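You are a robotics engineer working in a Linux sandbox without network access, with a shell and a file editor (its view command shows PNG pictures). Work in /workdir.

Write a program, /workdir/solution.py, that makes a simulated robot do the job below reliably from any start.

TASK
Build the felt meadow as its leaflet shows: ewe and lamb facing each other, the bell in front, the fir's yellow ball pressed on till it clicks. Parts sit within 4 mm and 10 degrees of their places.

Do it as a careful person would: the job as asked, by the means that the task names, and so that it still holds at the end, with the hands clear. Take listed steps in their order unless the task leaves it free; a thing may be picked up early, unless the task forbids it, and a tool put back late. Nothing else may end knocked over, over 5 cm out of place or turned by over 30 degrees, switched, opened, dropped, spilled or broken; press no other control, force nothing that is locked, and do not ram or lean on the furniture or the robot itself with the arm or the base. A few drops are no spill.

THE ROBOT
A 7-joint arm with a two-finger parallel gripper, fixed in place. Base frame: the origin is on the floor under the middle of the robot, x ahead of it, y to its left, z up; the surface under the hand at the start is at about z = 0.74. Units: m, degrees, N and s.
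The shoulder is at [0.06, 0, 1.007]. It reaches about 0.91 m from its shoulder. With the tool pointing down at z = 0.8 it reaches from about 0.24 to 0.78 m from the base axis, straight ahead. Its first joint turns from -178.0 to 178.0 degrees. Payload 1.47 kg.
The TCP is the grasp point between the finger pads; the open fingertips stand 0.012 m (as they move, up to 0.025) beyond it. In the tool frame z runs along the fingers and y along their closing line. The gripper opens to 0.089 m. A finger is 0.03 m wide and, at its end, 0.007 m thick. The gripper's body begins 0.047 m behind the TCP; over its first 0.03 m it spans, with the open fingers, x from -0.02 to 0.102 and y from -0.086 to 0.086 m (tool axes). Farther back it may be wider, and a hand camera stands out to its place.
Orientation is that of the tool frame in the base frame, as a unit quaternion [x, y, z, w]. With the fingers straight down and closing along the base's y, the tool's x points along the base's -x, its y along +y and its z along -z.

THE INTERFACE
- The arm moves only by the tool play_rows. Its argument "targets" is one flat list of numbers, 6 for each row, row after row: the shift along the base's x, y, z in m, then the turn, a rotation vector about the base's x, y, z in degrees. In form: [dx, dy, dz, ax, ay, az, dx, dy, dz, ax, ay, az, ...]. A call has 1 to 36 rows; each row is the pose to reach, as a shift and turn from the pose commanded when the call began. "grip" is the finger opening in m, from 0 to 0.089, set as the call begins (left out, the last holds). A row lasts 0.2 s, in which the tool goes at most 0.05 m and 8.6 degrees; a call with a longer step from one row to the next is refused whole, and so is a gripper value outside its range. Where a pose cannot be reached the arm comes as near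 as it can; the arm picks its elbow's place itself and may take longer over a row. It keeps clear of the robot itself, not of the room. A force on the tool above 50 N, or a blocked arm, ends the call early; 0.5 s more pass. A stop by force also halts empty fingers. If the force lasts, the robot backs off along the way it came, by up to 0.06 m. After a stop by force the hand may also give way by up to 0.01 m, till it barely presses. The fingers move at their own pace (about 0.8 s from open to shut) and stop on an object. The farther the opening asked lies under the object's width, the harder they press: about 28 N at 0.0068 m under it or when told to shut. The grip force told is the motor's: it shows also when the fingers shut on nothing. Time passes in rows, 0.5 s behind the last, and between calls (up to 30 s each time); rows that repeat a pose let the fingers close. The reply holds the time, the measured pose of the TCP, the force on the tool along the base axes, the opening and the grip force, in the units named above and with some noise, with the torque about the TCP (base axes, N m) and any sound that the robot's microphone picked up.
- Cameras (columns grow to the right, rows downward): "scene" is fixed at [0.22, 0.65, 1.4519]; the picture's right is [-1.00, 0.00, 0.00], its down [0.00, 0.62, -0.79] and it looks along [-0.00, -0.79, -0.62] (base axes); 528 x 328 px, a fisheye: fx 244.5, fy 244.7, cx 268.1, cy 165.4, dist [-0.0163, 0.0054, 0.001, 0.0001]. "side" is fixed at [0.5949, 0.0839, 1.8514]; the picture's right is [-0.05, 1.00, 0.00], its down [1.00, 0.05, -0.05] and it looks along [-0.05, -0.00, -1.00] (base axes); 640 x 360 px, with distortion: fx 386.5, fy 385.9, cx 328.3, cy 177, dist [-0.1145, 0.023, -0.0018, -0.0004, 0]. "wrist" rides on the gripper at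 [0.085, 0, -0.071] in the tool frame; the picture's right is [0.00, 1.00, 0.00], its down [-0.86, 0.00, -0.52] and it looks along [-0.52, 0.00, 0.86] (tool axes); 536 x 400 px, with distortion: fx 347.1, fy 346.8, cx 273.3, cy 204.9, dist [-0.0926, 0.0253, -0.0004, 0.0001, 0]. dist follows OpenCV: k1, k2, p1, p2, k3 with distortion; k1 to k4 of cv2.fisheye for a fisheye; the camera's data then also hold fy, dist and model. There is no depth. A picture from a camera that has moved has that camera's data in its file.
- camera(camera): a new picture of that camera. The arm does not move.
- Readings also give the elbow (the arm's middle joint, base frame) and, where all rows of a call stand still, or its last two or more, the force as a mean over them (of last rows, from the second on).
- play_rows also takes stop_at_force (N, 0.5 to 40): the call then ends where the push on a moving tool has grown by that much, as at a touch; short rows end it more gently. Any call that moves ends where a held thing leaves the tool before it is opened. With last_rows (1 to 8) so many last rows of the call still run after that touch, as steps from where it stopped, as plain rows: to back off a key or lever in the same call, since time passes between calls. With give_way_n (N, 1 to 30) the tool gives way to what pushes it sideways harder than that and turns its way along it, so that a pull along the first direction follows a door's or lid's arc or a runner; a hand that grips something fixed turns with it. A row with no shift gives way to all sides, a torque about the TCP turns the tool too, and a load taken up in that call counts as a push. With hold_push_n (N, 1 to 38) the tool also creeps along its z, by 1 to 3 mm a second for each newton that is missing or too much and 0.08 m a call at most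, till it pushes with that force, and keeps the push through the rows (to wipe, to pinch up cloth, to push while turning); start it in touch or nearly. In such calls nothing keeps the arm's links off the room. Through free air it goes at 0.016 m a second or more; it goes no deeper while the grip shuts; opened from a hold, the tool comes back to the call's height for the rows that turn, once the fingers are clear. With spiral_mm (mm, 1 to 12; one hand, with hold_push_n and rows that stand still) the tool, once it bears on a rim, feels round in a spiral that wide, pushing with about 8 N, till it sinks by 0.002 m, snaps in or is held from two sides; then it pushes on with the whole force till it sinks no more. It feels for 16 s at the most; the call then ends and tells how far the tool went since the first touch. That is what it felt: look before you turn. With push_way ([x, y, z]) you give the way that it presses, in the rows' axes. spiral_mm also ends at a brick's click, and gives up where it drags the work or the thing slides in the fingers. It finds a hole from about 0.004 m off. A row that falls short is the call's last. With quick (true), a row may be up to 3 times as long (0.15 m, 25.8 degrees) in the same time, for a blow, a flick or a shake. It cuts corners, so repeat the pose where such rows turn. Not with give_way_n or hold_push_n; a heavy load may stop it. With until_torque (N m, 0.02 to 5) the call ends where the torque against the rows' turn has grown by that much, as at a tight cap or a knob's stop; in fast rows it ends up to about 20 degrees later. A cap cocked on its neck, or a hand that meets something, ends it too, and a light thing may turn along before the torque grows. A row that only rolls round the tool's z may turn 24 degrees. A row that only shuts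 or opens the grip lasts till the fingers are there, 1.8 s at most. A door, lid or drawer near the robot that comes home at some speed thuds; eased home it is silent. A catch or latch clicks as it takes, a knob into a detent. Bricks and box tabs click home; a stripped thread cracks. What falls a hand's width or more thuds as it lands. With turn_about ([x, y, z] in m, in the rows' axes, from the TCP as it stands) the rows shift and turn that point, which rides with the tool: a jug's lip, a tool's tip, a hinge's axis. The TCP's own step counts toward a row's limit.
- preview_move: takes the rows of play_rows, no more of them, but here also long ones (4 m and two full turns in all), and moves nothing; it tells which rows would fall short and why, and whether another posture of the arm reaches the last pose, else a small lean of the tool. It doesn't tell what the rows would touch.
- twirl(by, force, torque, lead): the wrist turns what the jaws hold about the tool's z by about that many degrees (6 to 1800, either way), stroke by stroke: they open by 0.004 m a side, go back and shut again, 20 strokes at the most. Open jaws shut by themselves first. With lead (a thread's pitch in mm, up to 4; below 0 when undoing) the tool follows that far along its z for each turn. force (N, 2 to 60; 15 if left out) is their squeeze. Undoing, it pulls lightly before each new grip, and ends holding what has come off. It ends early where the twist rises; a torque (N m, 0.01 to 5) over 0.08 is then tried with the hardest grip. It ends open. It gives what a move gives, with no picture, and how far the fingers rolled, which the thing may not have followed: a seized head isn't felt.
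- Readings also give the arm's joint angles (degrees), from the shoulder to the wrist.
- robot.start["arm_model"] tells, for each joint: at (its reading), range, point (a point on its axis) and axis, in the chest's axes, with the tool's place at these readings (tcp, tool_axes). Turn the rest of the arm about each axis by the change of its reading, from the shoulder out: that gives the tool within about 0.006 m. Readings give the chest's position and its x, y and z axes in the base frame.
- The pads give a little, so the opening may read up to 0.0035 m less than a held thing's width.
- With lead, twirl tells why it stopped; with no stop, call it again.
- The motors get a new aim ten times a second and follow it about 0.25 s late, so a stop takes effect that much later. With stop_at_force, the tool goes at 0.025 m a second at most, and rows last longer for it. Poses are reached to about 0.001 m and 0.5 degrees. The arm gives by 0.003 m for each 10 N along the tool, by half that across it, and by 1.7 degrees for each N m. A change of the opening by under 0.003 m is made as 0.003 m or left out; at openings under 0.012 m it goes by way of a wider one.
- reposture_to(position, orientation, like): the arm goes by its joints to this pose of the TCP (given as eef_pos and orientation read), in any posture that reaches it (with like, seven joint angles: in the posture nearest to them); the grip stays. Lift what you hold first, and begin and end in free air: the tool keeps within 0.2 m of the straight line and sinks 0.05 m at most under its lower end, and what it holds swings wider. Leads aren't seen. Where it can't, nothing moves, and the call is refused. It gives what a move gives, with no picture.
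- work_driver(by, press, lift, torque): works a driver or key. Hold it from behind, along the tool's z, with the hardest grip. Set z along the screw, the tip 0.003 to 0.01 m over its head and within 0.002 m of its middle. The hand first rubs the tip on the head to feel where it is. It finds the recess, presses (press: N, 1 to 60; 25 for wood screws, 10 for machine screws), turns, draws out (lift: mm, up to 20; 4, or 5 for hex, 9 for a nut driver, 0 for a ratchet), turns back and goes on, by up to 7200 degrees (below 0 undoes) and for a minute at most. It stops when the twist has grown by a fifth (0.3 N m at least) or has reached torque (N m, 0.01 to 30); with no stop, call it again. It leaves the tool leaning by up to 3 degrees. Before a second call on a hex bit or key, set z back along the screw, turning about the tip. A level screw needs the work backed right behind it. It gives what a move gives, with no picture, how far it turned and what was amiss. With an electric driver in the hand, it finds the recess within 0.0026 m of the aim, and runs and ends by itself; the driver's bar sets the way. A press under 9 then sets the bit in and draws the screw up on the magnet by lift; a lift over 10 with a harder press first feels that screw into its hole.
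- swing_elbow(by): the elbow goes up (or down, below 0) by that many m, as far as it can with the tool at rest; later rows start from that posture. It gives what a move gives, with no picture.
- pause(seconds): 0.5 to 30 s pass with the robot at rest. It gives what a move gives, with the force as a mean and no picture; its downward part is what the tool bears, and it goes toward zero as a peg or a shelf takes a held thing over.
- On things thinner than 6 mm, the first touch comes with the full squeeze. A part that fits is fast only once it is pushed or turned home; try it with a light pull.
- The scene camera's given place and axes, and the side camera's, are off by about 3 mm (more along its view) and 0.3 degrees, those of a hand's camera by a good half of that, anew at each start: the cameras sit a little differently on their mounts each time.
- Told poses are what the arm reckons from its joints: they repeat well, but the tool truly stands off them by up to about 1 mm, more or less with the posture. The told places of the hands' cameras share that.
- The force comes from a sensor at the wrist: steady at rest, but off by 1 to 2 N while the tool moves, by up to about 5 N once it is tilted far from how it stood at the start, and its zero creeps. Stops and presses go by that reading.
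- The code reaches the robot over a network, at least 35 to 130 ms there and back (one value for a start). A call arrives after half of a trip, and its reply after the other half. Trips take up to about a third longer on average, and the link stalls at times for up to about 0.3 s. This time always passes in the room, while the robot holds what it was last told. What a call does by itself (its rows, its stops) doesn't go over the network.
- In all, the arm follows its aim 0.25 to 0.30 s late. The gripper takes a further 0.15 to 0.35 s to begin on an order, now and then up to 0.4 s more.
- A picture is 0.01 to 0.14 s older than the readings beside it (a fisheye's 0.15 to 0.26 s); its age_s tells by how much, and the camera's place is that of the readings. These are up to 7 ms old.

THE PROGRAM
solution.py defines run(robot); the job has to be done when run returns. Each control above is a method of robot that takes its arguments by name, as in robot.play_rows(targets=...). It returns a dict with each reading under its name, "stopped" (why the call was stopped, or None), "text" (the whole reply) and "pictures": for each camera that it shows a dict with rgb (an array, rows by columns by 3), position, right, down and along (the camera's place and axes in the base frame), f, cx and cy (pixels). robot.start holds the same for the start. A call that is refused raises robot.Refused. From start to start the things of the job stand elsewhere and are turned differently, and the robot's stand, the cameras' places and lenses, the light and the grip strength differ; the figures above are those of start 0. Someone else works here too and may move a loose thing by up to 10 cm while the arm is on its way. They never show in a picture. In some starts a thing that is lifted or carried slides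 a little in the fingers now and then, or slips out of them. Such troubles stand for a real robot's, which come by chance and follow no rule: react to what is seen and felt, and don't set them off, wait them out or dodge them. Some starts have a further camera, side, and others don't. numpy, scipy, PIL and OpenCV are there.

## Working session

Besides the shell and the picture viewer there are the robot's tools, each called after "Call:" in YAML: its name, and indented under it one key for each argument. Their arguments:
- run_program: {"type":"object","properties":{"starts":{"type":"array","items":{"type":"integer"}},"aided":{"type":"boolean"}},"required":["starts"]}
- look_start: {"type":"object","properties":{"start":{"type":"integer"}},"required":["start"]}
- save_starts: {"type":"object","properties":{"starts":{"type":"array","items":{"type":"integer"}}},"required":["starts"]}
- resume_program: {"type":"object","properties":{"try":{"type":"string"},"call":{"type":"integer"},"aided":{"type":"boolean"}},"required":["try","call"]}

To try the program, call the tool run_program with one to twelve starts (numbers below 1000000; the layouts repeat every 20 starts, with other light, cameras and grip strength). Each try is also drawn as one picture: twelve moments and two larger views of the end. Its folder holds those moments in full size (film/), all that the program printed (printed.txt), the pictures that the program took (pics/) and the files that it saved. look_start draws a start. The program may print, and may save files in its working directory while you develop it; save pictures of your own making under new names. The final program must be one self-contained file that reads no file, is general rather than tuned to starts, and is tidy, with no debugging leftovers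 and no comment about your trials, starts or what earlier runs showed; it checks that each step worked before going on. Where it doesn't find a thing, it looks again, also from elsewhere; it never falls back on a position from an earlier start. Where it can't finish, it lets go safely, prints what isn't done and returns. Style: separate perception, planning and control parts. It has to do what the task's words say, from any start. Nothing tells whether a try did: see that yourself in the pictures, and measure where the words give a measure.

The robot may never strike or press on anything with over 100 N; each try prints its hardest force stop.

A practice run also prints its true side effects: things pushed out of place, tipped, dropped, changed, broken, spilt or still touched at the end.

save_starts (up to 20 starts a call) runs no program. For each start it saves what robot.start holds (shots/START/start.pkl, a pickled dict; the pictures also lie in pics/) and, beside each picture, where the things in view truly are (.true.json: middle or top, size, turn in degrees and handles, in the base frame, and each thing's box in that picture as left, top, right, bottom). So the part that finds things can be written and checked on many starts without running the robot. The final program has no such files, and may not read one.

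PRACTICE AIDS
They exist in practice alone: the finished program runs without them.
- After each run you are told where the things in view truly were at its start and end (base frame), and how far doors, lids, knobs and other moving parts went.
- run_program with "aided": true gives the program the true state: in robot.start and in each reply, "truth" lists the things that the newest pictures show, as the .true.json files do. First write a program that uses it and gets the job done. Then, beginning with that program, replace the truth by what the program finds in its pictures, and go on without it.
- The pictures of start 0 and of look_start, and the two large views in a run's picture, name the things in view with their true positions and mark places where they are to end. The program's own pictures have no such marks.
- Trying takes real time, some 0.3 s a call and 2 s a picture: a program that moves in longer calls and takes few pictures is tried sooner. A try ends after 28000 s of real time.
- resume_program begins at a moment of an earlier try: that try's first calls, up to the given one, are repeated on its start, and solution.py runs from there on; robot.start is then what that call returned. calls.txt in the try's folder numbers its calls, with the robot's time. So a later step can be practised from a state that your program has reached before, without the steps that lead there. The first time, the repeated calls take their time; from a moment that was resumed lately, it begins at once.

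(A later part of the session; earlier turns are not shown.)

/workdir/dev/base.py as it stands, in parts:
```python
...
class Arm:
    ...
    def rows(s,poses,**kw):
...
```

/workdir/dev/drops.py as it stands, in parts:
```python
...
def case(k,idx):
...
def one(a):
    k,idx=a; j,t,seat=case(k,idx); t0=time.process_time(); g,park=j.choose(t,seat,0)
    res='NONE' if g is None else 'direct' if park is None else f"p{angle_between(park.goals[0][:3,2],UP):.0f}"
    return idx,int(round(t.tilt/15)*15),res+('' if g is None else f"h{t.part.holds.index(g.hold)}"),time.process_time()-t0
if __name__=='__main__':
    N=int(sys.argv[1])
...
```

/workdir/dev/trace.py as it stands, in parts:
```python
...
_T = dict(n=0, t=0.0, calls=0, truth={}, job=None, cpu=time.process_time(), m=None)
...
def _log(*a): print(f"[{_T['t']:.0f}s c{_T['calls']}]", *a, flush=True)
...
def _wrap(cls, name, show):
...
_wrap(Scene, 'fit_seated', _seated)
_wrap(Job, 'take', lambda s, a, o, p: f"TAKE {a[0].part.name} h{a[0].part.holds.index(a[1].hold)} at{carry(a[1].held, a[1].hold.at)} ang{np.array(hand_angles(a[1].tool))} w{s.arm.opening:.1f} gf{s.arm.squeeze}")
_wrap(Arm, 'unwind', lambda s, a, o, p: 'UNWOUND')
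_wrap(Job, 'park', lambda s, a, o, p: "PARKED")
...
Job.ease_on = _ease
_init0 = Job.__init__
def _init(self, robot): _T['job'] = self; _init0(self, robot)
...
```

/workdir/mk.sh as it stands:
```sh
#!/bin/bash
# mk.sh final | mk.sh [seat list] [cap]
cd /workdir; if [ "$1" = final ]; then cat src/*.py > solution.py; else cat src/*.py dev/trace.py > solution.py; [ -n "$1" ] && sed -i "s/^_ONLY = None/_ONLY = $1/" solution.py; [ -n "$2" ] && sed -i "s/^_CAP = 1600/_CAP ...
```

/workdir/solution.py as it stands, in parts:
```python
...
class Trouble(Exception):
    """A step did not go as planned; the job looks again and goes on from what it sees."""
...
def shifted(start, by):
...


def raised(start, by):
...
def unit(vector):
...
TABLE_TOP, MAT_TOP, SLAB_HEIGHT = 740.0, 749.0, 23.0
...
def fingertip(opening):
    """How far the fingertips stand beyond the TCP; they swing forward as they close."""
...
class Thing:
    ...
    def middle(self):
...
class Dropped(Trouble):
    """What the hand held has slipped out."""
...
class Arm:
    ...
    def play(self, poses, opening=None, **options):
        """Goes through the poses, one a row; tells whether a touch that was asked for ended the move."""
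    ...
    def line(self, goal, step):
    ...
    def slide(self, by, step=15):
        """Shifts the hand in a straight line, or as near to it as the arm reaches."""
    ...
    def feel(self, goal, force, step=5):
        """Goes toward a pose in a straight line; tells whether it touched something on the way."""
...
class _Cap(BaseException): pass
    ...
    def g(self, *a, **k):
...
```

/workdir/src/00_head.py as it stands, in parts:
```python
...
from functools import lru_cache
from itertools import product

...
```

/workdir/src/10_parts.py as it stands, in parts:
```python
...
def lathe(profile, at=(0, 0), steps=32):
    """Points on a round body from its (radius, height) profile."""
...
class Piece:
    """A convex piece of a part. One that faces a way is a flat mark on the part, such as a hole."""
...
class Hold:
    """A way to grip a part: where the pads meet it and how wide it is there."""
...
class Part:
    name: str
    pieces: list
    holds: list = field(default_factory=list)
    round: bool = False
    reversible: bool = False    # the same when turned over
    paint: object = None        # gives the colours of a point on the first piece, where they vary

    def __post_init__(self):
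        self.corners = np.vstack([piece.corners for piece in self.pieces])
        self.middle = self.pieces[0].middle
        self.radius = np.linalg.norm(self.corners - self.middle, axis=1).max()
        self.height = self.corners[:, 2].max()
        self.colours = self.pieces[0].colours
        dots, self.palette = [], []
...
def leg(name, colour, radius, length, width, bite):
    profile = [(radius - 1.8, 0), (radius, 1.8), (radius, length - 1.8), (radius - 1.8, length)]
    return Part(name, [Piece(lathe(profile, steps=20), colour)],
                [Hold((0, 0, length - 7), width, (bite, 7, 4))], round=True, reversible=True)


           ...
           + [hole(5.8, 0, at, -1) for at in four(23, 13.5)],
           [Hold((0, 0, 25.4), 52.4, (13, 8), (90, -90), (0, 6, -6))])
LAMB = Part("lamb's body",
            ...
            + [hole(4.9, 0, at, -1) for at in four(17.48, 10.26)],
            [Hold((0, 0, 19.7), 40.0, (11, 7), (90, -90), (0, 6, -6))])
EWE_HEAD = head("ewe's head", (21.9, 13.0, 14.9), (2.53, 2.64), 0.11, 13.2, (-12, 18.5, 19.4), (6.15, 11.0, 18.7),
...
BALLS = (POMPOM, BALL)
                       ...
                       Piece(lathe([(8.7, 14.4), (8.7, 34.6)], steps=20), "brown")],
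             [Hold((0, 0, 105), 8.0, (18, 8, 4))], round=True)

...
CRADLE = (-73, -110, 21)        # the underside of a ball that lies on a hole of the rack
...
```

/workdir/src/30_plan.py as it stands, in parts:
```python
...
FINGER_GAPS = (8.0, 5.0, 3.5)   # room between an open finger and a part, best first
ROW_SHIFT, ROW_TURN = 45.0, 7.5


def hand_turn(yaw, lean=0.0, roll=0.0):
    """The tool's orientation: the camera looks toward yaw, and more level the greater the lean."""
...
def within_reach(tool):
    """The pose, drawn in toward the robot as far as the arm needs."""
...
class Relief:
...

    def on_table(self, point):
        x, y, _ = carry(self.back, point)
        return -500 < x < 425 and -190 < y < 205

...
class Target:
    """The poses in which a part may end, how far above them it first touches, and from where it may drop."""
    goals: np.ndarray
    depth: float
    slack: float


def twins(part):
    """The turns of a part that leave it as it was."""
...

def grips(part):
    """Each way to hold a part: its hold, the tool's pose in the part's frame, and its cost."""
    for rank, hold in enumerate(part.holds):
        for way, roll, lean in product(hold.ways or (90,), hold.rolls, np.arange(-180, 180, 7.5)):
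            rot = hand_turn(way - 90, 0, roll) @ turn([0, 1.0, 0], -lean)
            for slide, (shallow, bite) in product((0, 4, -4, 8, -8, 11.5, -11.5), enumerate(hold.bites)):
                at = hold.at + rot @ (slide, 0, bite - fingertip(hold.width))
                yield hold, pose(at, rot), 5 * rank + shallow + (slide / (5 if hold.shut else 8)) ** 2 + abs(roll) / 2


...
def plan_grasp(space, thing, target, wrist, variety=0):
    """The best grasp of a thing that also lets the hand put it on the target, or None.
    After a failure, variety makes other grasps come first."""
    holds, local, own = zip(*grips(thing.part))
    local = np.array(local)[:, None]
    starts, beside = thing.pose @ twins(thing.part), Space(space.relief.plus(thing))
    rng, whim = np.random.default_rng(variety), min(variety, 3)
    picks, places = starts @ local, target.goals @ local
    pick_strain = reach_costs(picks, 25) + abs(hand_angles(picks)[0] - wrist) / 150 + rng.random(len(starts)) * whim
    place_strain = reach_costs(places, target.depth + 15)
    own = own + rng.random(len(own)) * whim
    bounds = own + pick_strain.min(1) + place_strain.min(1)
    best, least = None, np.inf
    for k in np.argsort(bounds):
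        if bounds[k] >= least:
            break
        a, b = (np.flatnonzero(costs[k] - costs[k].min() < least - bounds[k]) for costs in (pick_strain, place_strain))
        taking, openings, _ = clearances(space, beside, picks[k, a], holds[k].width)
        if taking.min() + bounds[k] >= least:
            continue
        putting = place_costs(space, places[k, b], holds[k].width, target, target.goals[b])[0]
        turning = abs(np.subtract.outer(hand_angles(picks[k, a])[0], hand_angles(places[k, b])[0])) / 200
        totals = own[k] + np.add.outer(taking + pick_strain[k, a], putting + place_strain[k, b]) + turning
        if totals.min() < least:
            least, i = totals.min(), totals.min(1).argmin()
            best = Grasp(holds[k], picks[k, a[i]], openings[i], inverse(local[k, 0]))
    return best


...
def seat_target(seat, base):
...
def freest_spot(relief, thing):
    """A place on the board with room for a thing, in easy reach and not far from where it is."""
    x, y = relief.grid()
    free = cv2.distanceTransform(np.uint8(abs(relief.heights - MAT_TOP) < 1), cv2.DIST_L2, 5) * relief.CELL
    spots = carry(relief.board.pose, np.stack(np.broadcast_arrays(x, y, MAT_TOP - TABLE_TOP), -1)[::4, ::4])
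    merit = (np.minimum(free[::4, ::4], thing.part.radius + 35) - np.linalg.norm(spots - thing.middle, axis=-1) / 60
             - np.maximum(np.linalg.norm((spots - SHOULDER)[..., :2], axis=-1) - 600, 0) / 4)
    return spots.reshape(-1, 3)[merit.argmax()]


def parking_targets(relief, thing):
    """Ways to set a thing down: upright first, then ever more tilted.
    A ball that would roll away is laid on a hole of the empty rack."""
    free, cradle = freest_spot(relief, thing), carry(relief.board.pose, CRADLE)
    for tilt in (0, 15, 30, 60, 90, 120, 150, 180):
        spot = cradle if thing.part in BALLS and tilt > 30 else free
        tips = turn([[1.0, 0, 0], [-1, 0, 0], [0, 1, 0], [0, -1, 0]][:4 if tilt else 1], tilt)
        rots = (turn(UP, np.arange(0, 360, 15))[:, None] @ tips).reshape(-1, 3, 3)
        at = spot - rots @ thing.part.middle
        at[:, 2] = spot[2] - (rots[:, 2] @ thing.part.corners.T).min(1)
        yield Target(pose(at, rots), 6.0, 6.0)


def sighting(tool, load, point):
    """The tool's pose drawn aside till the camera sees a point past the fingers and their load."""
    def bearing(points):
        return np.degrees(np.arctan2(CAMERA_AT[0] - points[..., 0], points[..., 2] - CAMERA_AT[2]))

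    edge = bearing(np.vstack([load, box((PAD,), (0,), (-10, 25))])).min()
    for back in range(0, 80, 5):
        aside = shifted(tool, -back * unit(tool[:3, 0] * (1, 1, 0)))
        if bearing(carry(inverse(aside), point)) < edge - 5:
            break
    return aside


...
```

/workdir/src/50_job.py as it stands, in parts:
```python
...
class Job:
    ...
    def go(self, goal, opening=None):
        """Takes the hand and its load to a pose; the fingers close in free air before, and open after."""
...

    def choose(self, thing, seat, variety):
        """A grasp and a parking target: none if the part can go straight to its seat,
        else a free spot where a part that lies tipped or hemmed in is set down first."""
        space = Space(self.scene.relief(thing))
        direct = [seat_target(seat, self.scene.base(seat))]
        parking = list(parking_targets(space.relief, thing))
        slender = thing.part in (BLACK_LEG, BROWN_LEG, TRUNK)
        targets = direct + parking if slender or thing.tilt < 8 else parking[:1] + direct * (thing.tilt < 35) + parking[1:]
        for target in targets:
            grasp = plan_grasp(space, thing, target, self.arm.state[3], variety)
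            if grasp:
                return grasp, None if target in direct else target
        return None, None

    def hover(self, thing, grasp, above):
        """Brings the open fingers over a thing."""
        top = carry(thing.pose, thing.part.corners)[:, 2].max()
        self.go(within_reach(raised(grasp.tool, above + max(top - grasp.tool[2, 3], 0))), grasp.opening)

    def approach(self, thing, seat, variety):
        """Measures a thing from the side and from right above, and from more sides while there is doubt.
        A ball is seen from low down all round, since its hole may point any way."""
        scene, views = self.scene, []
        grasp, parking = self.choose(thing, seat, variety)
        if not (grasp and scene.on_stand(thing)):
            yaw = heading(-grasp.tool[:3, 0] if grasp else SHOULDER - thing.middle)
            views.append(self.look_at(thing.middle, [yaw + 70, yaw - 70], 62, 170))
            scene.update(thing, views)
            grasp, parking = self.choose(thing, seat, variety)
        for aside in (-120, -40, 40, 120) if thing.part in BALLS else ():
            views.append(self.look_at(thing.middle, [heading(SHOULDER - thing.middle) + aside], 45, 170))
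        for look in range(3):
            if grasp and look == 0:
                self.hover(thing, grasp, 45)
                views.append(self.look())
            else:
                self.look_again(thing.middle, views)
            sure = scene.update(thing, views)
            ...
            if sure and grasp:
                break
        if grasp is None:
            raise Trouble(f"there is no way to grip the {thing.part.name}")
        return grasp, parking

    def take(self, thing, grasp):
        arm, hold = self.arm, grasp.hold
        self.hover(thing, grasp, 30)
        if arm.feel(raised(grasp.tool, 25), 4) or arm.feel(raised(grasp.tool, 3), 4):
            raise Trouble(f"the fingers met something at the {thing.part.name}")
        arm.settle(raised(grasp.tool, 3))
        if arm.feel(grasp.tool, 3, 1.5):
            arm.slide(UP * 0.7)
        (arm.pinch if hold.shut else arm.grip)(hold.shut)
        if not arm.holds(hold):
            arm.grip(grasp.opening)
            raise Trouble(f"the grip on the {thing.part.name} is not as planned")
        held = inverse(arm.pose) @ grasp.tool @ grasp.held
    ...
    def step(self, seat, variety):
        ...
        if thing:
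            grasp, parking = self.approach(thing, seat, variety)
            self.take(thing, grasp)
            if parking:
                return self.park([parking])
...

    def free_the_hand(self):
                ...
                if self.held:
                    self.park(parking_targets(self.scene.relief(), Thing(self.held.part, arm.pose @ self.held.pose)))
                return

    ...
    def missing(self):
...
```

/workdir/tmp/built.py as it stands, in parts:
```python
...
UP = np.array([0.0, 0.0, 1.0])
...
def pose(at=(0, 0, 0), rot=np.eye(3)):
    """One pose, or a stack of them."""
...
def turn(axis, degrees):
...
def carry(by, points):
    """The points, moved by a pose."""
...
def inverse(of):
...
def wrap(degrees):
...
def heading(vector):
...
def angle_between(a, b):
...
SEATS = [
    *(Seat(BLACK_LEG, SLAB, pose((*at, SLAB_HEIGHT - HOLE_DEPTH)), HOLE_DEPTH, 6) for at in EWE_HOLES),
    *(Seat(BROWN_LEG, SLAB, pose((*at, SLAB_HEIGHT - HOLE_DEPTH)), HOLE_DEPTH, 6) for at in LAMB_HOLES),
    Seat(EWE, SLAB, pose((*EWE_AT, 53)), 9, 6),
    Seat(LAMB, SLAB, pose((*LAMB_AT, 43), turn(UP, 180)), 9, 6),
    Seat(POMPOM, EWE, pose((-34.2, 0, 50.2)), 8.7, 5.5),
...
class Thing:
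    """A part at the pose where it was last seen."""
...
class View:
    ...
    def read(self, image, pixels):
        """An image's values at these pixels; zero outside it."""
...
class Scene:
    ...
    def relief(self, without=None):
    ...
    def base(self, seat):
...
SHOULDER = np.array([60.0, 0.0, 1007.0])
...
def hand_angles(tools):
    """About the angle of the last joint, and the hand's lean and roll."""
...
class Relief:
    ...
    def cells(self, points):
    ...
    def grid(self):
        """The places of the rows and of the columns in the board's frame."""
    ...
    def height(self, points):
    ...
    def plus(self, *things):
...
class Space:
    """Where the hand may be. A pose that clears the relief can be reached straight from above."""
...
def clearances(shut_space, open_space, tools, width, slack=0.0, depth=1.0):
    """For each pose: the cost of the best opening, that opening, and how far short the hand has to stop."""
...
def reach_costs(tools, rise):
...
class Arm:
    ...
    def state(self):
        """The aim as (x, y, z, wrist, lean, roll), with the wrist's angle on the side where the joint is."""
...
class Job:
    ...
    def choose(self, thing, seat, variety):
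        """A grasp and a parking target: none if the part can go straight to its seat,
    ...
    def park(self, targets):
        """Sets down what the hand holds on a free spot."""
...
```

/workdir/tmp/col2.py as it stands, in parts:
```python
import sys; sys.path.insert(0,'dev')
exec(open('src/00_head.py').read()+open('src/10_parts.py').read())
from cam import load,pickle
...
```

```bash
cd /workdir && ./mk.sh final && cat dev/lib.py | head -60; nproc; free -g | head -2
python - <<'E'
import re
p='src/30_plan.py'; s=open(p).read()
s=s.replace('''def grips(part):''','''def levelled(thing):
    """A thing's pose; a round one is spun till its y lies level, as the fingers then close along that."""
    return thing.pose @ pose(rot=turn(UP, heading(thing.pose[2, :3]))) if thing.part.round and thing.tilt > 20 else thing.pose


def grips(part):''')
s=s.replace("starts, beside = thing.pose @ twins(thing.part)","starts, beside = levelled(thing) @ twins(thing.part)")
open(p,'w').write(s)
p='src/10_parts.py'; s=open(p).read()
s=s.replace("(bite, 7, 4))], round","(bite, 7, 4, 2.5))], round")
s=s.replace("[Hold((0, 0, 25.4), 52.4, (13, 8), (90, -90), (0, 6, -6))])","[Hold((0, 0, 25.4), 52.4, (13, 8), (90, -90), (0, 6, -6)), Hold((27, 0, 66), 7.5, (8, 4), (0, 180, 90, -90))])")
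s=s.replace("[Hold((0, 0, 19.7), 40.0, (11, 7), (90, -90), (0, 6, -6))])","[Hold((0, 0, 19.7), 40.0, (11, 7), (90, -90), (0, 6, -6)), Hold((20.5, 0, 48), 7.2, (8, 4), (0, 180, 90, -90))])")
open(p,'w').write(s)
E
time python dev/drops.py 24 1 5 14 8 9
```

```text
2049 solution.py
import pickle,glob,os,time,sys
_src=''.join(open(f).read() for f in sorted(glob.glob('/workdir/src/*.py')))
open('/workdir/tmp/built.py','w').write(_src); sys.path.insert(0,'/workdir/tmp')
exec(compile(_src,'/workdir/tmp/built.py','exec'))
np.set_printoptions(precision=2,suppress=True,linewidth=170)
def rd(f): return pickle.load(open(f,'rb'))
def toolpose(s): return pose(1000*np.array(s['eef_pos']),Rotation.from_quat(s['orientation']).as_matrix())
def load(f,tone=None,mount=CAMERA):
    r=rd(f); p=r['pictures']['wrist']; s=r['state']
    v=View(p,toolpose(s),1000*s['grip_width'],board_tone(p['rgb']) if tone is None else tone,mount); v.rgb=p['rgb']; v.tool=toolpose(s); v.name=os.path.basename(f)[:-4]; v.opening=1000*s['grip_width']; return v
PAL=dict(mat=(120,80,170),grass=(110,200,60),fir=(0,100,70),wood=(230,170,70),beige=(0,220,220),brown=(130,60,20),white=(255,255,255),dark=(60,60,60),red=(255,0,0),yellow=(255,255,0),cloth=(170,130,0),shade=(0,0,120))
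def labels(v):
    im=sum(v._chances[n][...,None]/255*np.array(c) for n,c in PAL.items()); im[~v.clear]=im[~v.clear]*0.5+[100,0,60]; return im.astype(np.uint8)
def crop(v,things,others=(),size=240,text='',centre=None,span=None,img=None):
    t=things[0]; uv=v.pixels(carry(t.pose,t.part.corners)); m=(uv.max(0)+uv.min(0))/2 if centre is None else centre; sc=size/(span or (uv.max(0)-uv.min(0)).max()*1.15+14)
    im=cv2.warpAffine(v.rgb if img is None else img,np.array([[-sc,0,size/2+m[0]*sc],[0,-sc,size/2+m[1]*sc]]),(size,size),flags=cv2.INTER_CUBIC)
    for t in things:
        for p,P,n in outline(v,t,in_the_way(v,t,others)):
            for q in v.pixels(P): 
                x,y=np.round(size/2-(q-m)*sc).astype(int)
                if 0<=x<size and 0<=y<size: im[y:y+2,x:x+2]=(0,255,255)
    for k,l in enumerate(text.split('\n')): cv2.putText(im,l,(2,12+13*k),0,0.42,(255,255,0),1)
    return im
def sheet(ims,cols,out='/workdir/tmp/a.png'):
    ims=list(ims)
    while len(ims)%cols: ims.append(ims[0]*0)
    cv2.imwrite(out,np.vstack([np.hstack(ims[i:i+cols]) for i in range(0,len(ims),cols)])[...,::-1])
NAMES={'meadow slab':SLAB,'black leg':BLACK_LEG,'brown leg':BROWN_LEG,'ewe body':EWE,'lamb body':LAMB,'ewe head':EWE_HEAD,'lamb head':LAMB_HEAD,'bell collar':COLLAR,'tail pompom':POMPOM,'felt top ball':BALL,'largest fir tier':TIERS[0],'large fir tier':TIERS[1],'small fir tier':TIERS[2],'smallest fir tier':TIERS[3],'fir trunk':TRUNK}
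SETS=(0,2,3,4,6,8,11,12,13,16,19)
def truth(i):
    T=rd(f'/workdir/data/{i}/things.pkl'); out={}
    for n,t in T.items():
        if n in NAMES:
            p=NAMES[n]; R=turn(UP,t['yaw']); c=(p.corners.min(0)+p.corners.max(0))/2; out[p]=Thing(p,pose(np.array(t['centre'])*1000-R@c,R)); out[p].true=t
    t=T['fir trunk']; RB=turn(UP,t['yaw']); o=np.array(t['centre'])*1000-RB@[230,-40,0]; o[2]=740; out[BOARD]=Thing(BOARD,pose(o,RB))
    return out
PARTS={p.name:p for p in [BOARD,*NAMES.values()]}
_M={}
def mount_of(run):
    if run not in _M:
        _M[run]=CAMERA; _M[run]=calibrate([shot(run,n) for n in range(1,5)])
    return _M[run]
def shot(run,n):
    """a traced picture: view with .scene, .held, .truth"""
    r=rd(f'/workdir/runs/{run}/v{n:03d}.pkl'); p=r['picture']; p['rgb']=cv2.imdecode(p['jpg'],1); s=r['state']
    if run<'021': r['mount']=mount_of(run)
    v=View(p,toolpose(s),1000*s['grip_width'],r['tone'] if r['tone'] is not None else board_tone(p['rgb']),r['mount']); v.rgb=p['rgb']; v.tool=toolpose(s); v.r=r
    sc=v.scene=Scene(); T=[Thing(PARTS[n],q) for n,q in r['things']]; sc.tone,sc.mount=r['tone'],r['mount']
    if T:
        sc.things=[t for t in T if t.part not in (BOARD,SLAB)]; sc.lay_out(*[t for t in T if t.part in (BOARD,SLAB)]); sc.seated={SEATS[i]:T[k] for i,k in r['seated'].items()}
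    v.held=r['held'] and Thing(PARTS[r['held'][0]],v.tool@r['held'][1]); v.hold=r['held'] and v.held.part.holds[r['held'][2]]
    v.truth=[t for t in r['truth'] if t['name'] in NAMES]
    return v
def full(v,things=None,text=''):
    im=v.rgb.copy(); T=(v.scene.things+([v.held] if v.held else [])) if things is None else things
    for t in T:
        for p,P,n in outline(v,t,in_the_way(v,t,v.scene.others())):
            for x,y in v.pixels(P).round().astype(int):
                if 0<=x<536 and 0<=y<400: im[y,x]=(0,255,255)
    cv2.putText(im,text,(4,16),0,0.55,(255,255,0),1); return im
2
               total        used        free      shared  buff/cache   available
Mem:               3           0           3           0           0           3
black leg 5s t90: directh0x19 NONEx2 p15h0x1 p90h0x1 p30h0x1
brown leg 7s t90: directh0x11 p0h0x7 NONEx4 p90h0x1 p15h0x1
trunk 4s t90: directh0x14 p30h0x5 p15h0x3 NONEx2
ewe's body 3s t0: directh0x3; t90: p0h1x14 p60h1x3 p30h1x2 p15h1x2
lamb's body 6s t0: directh0x2 directh1x1; t90: p0h1x8 p30h1x5 NONEx3 p15h1x3 p60h1x2
real	1m40.573s
user	3m2.256s
sys	0m8.352s
```

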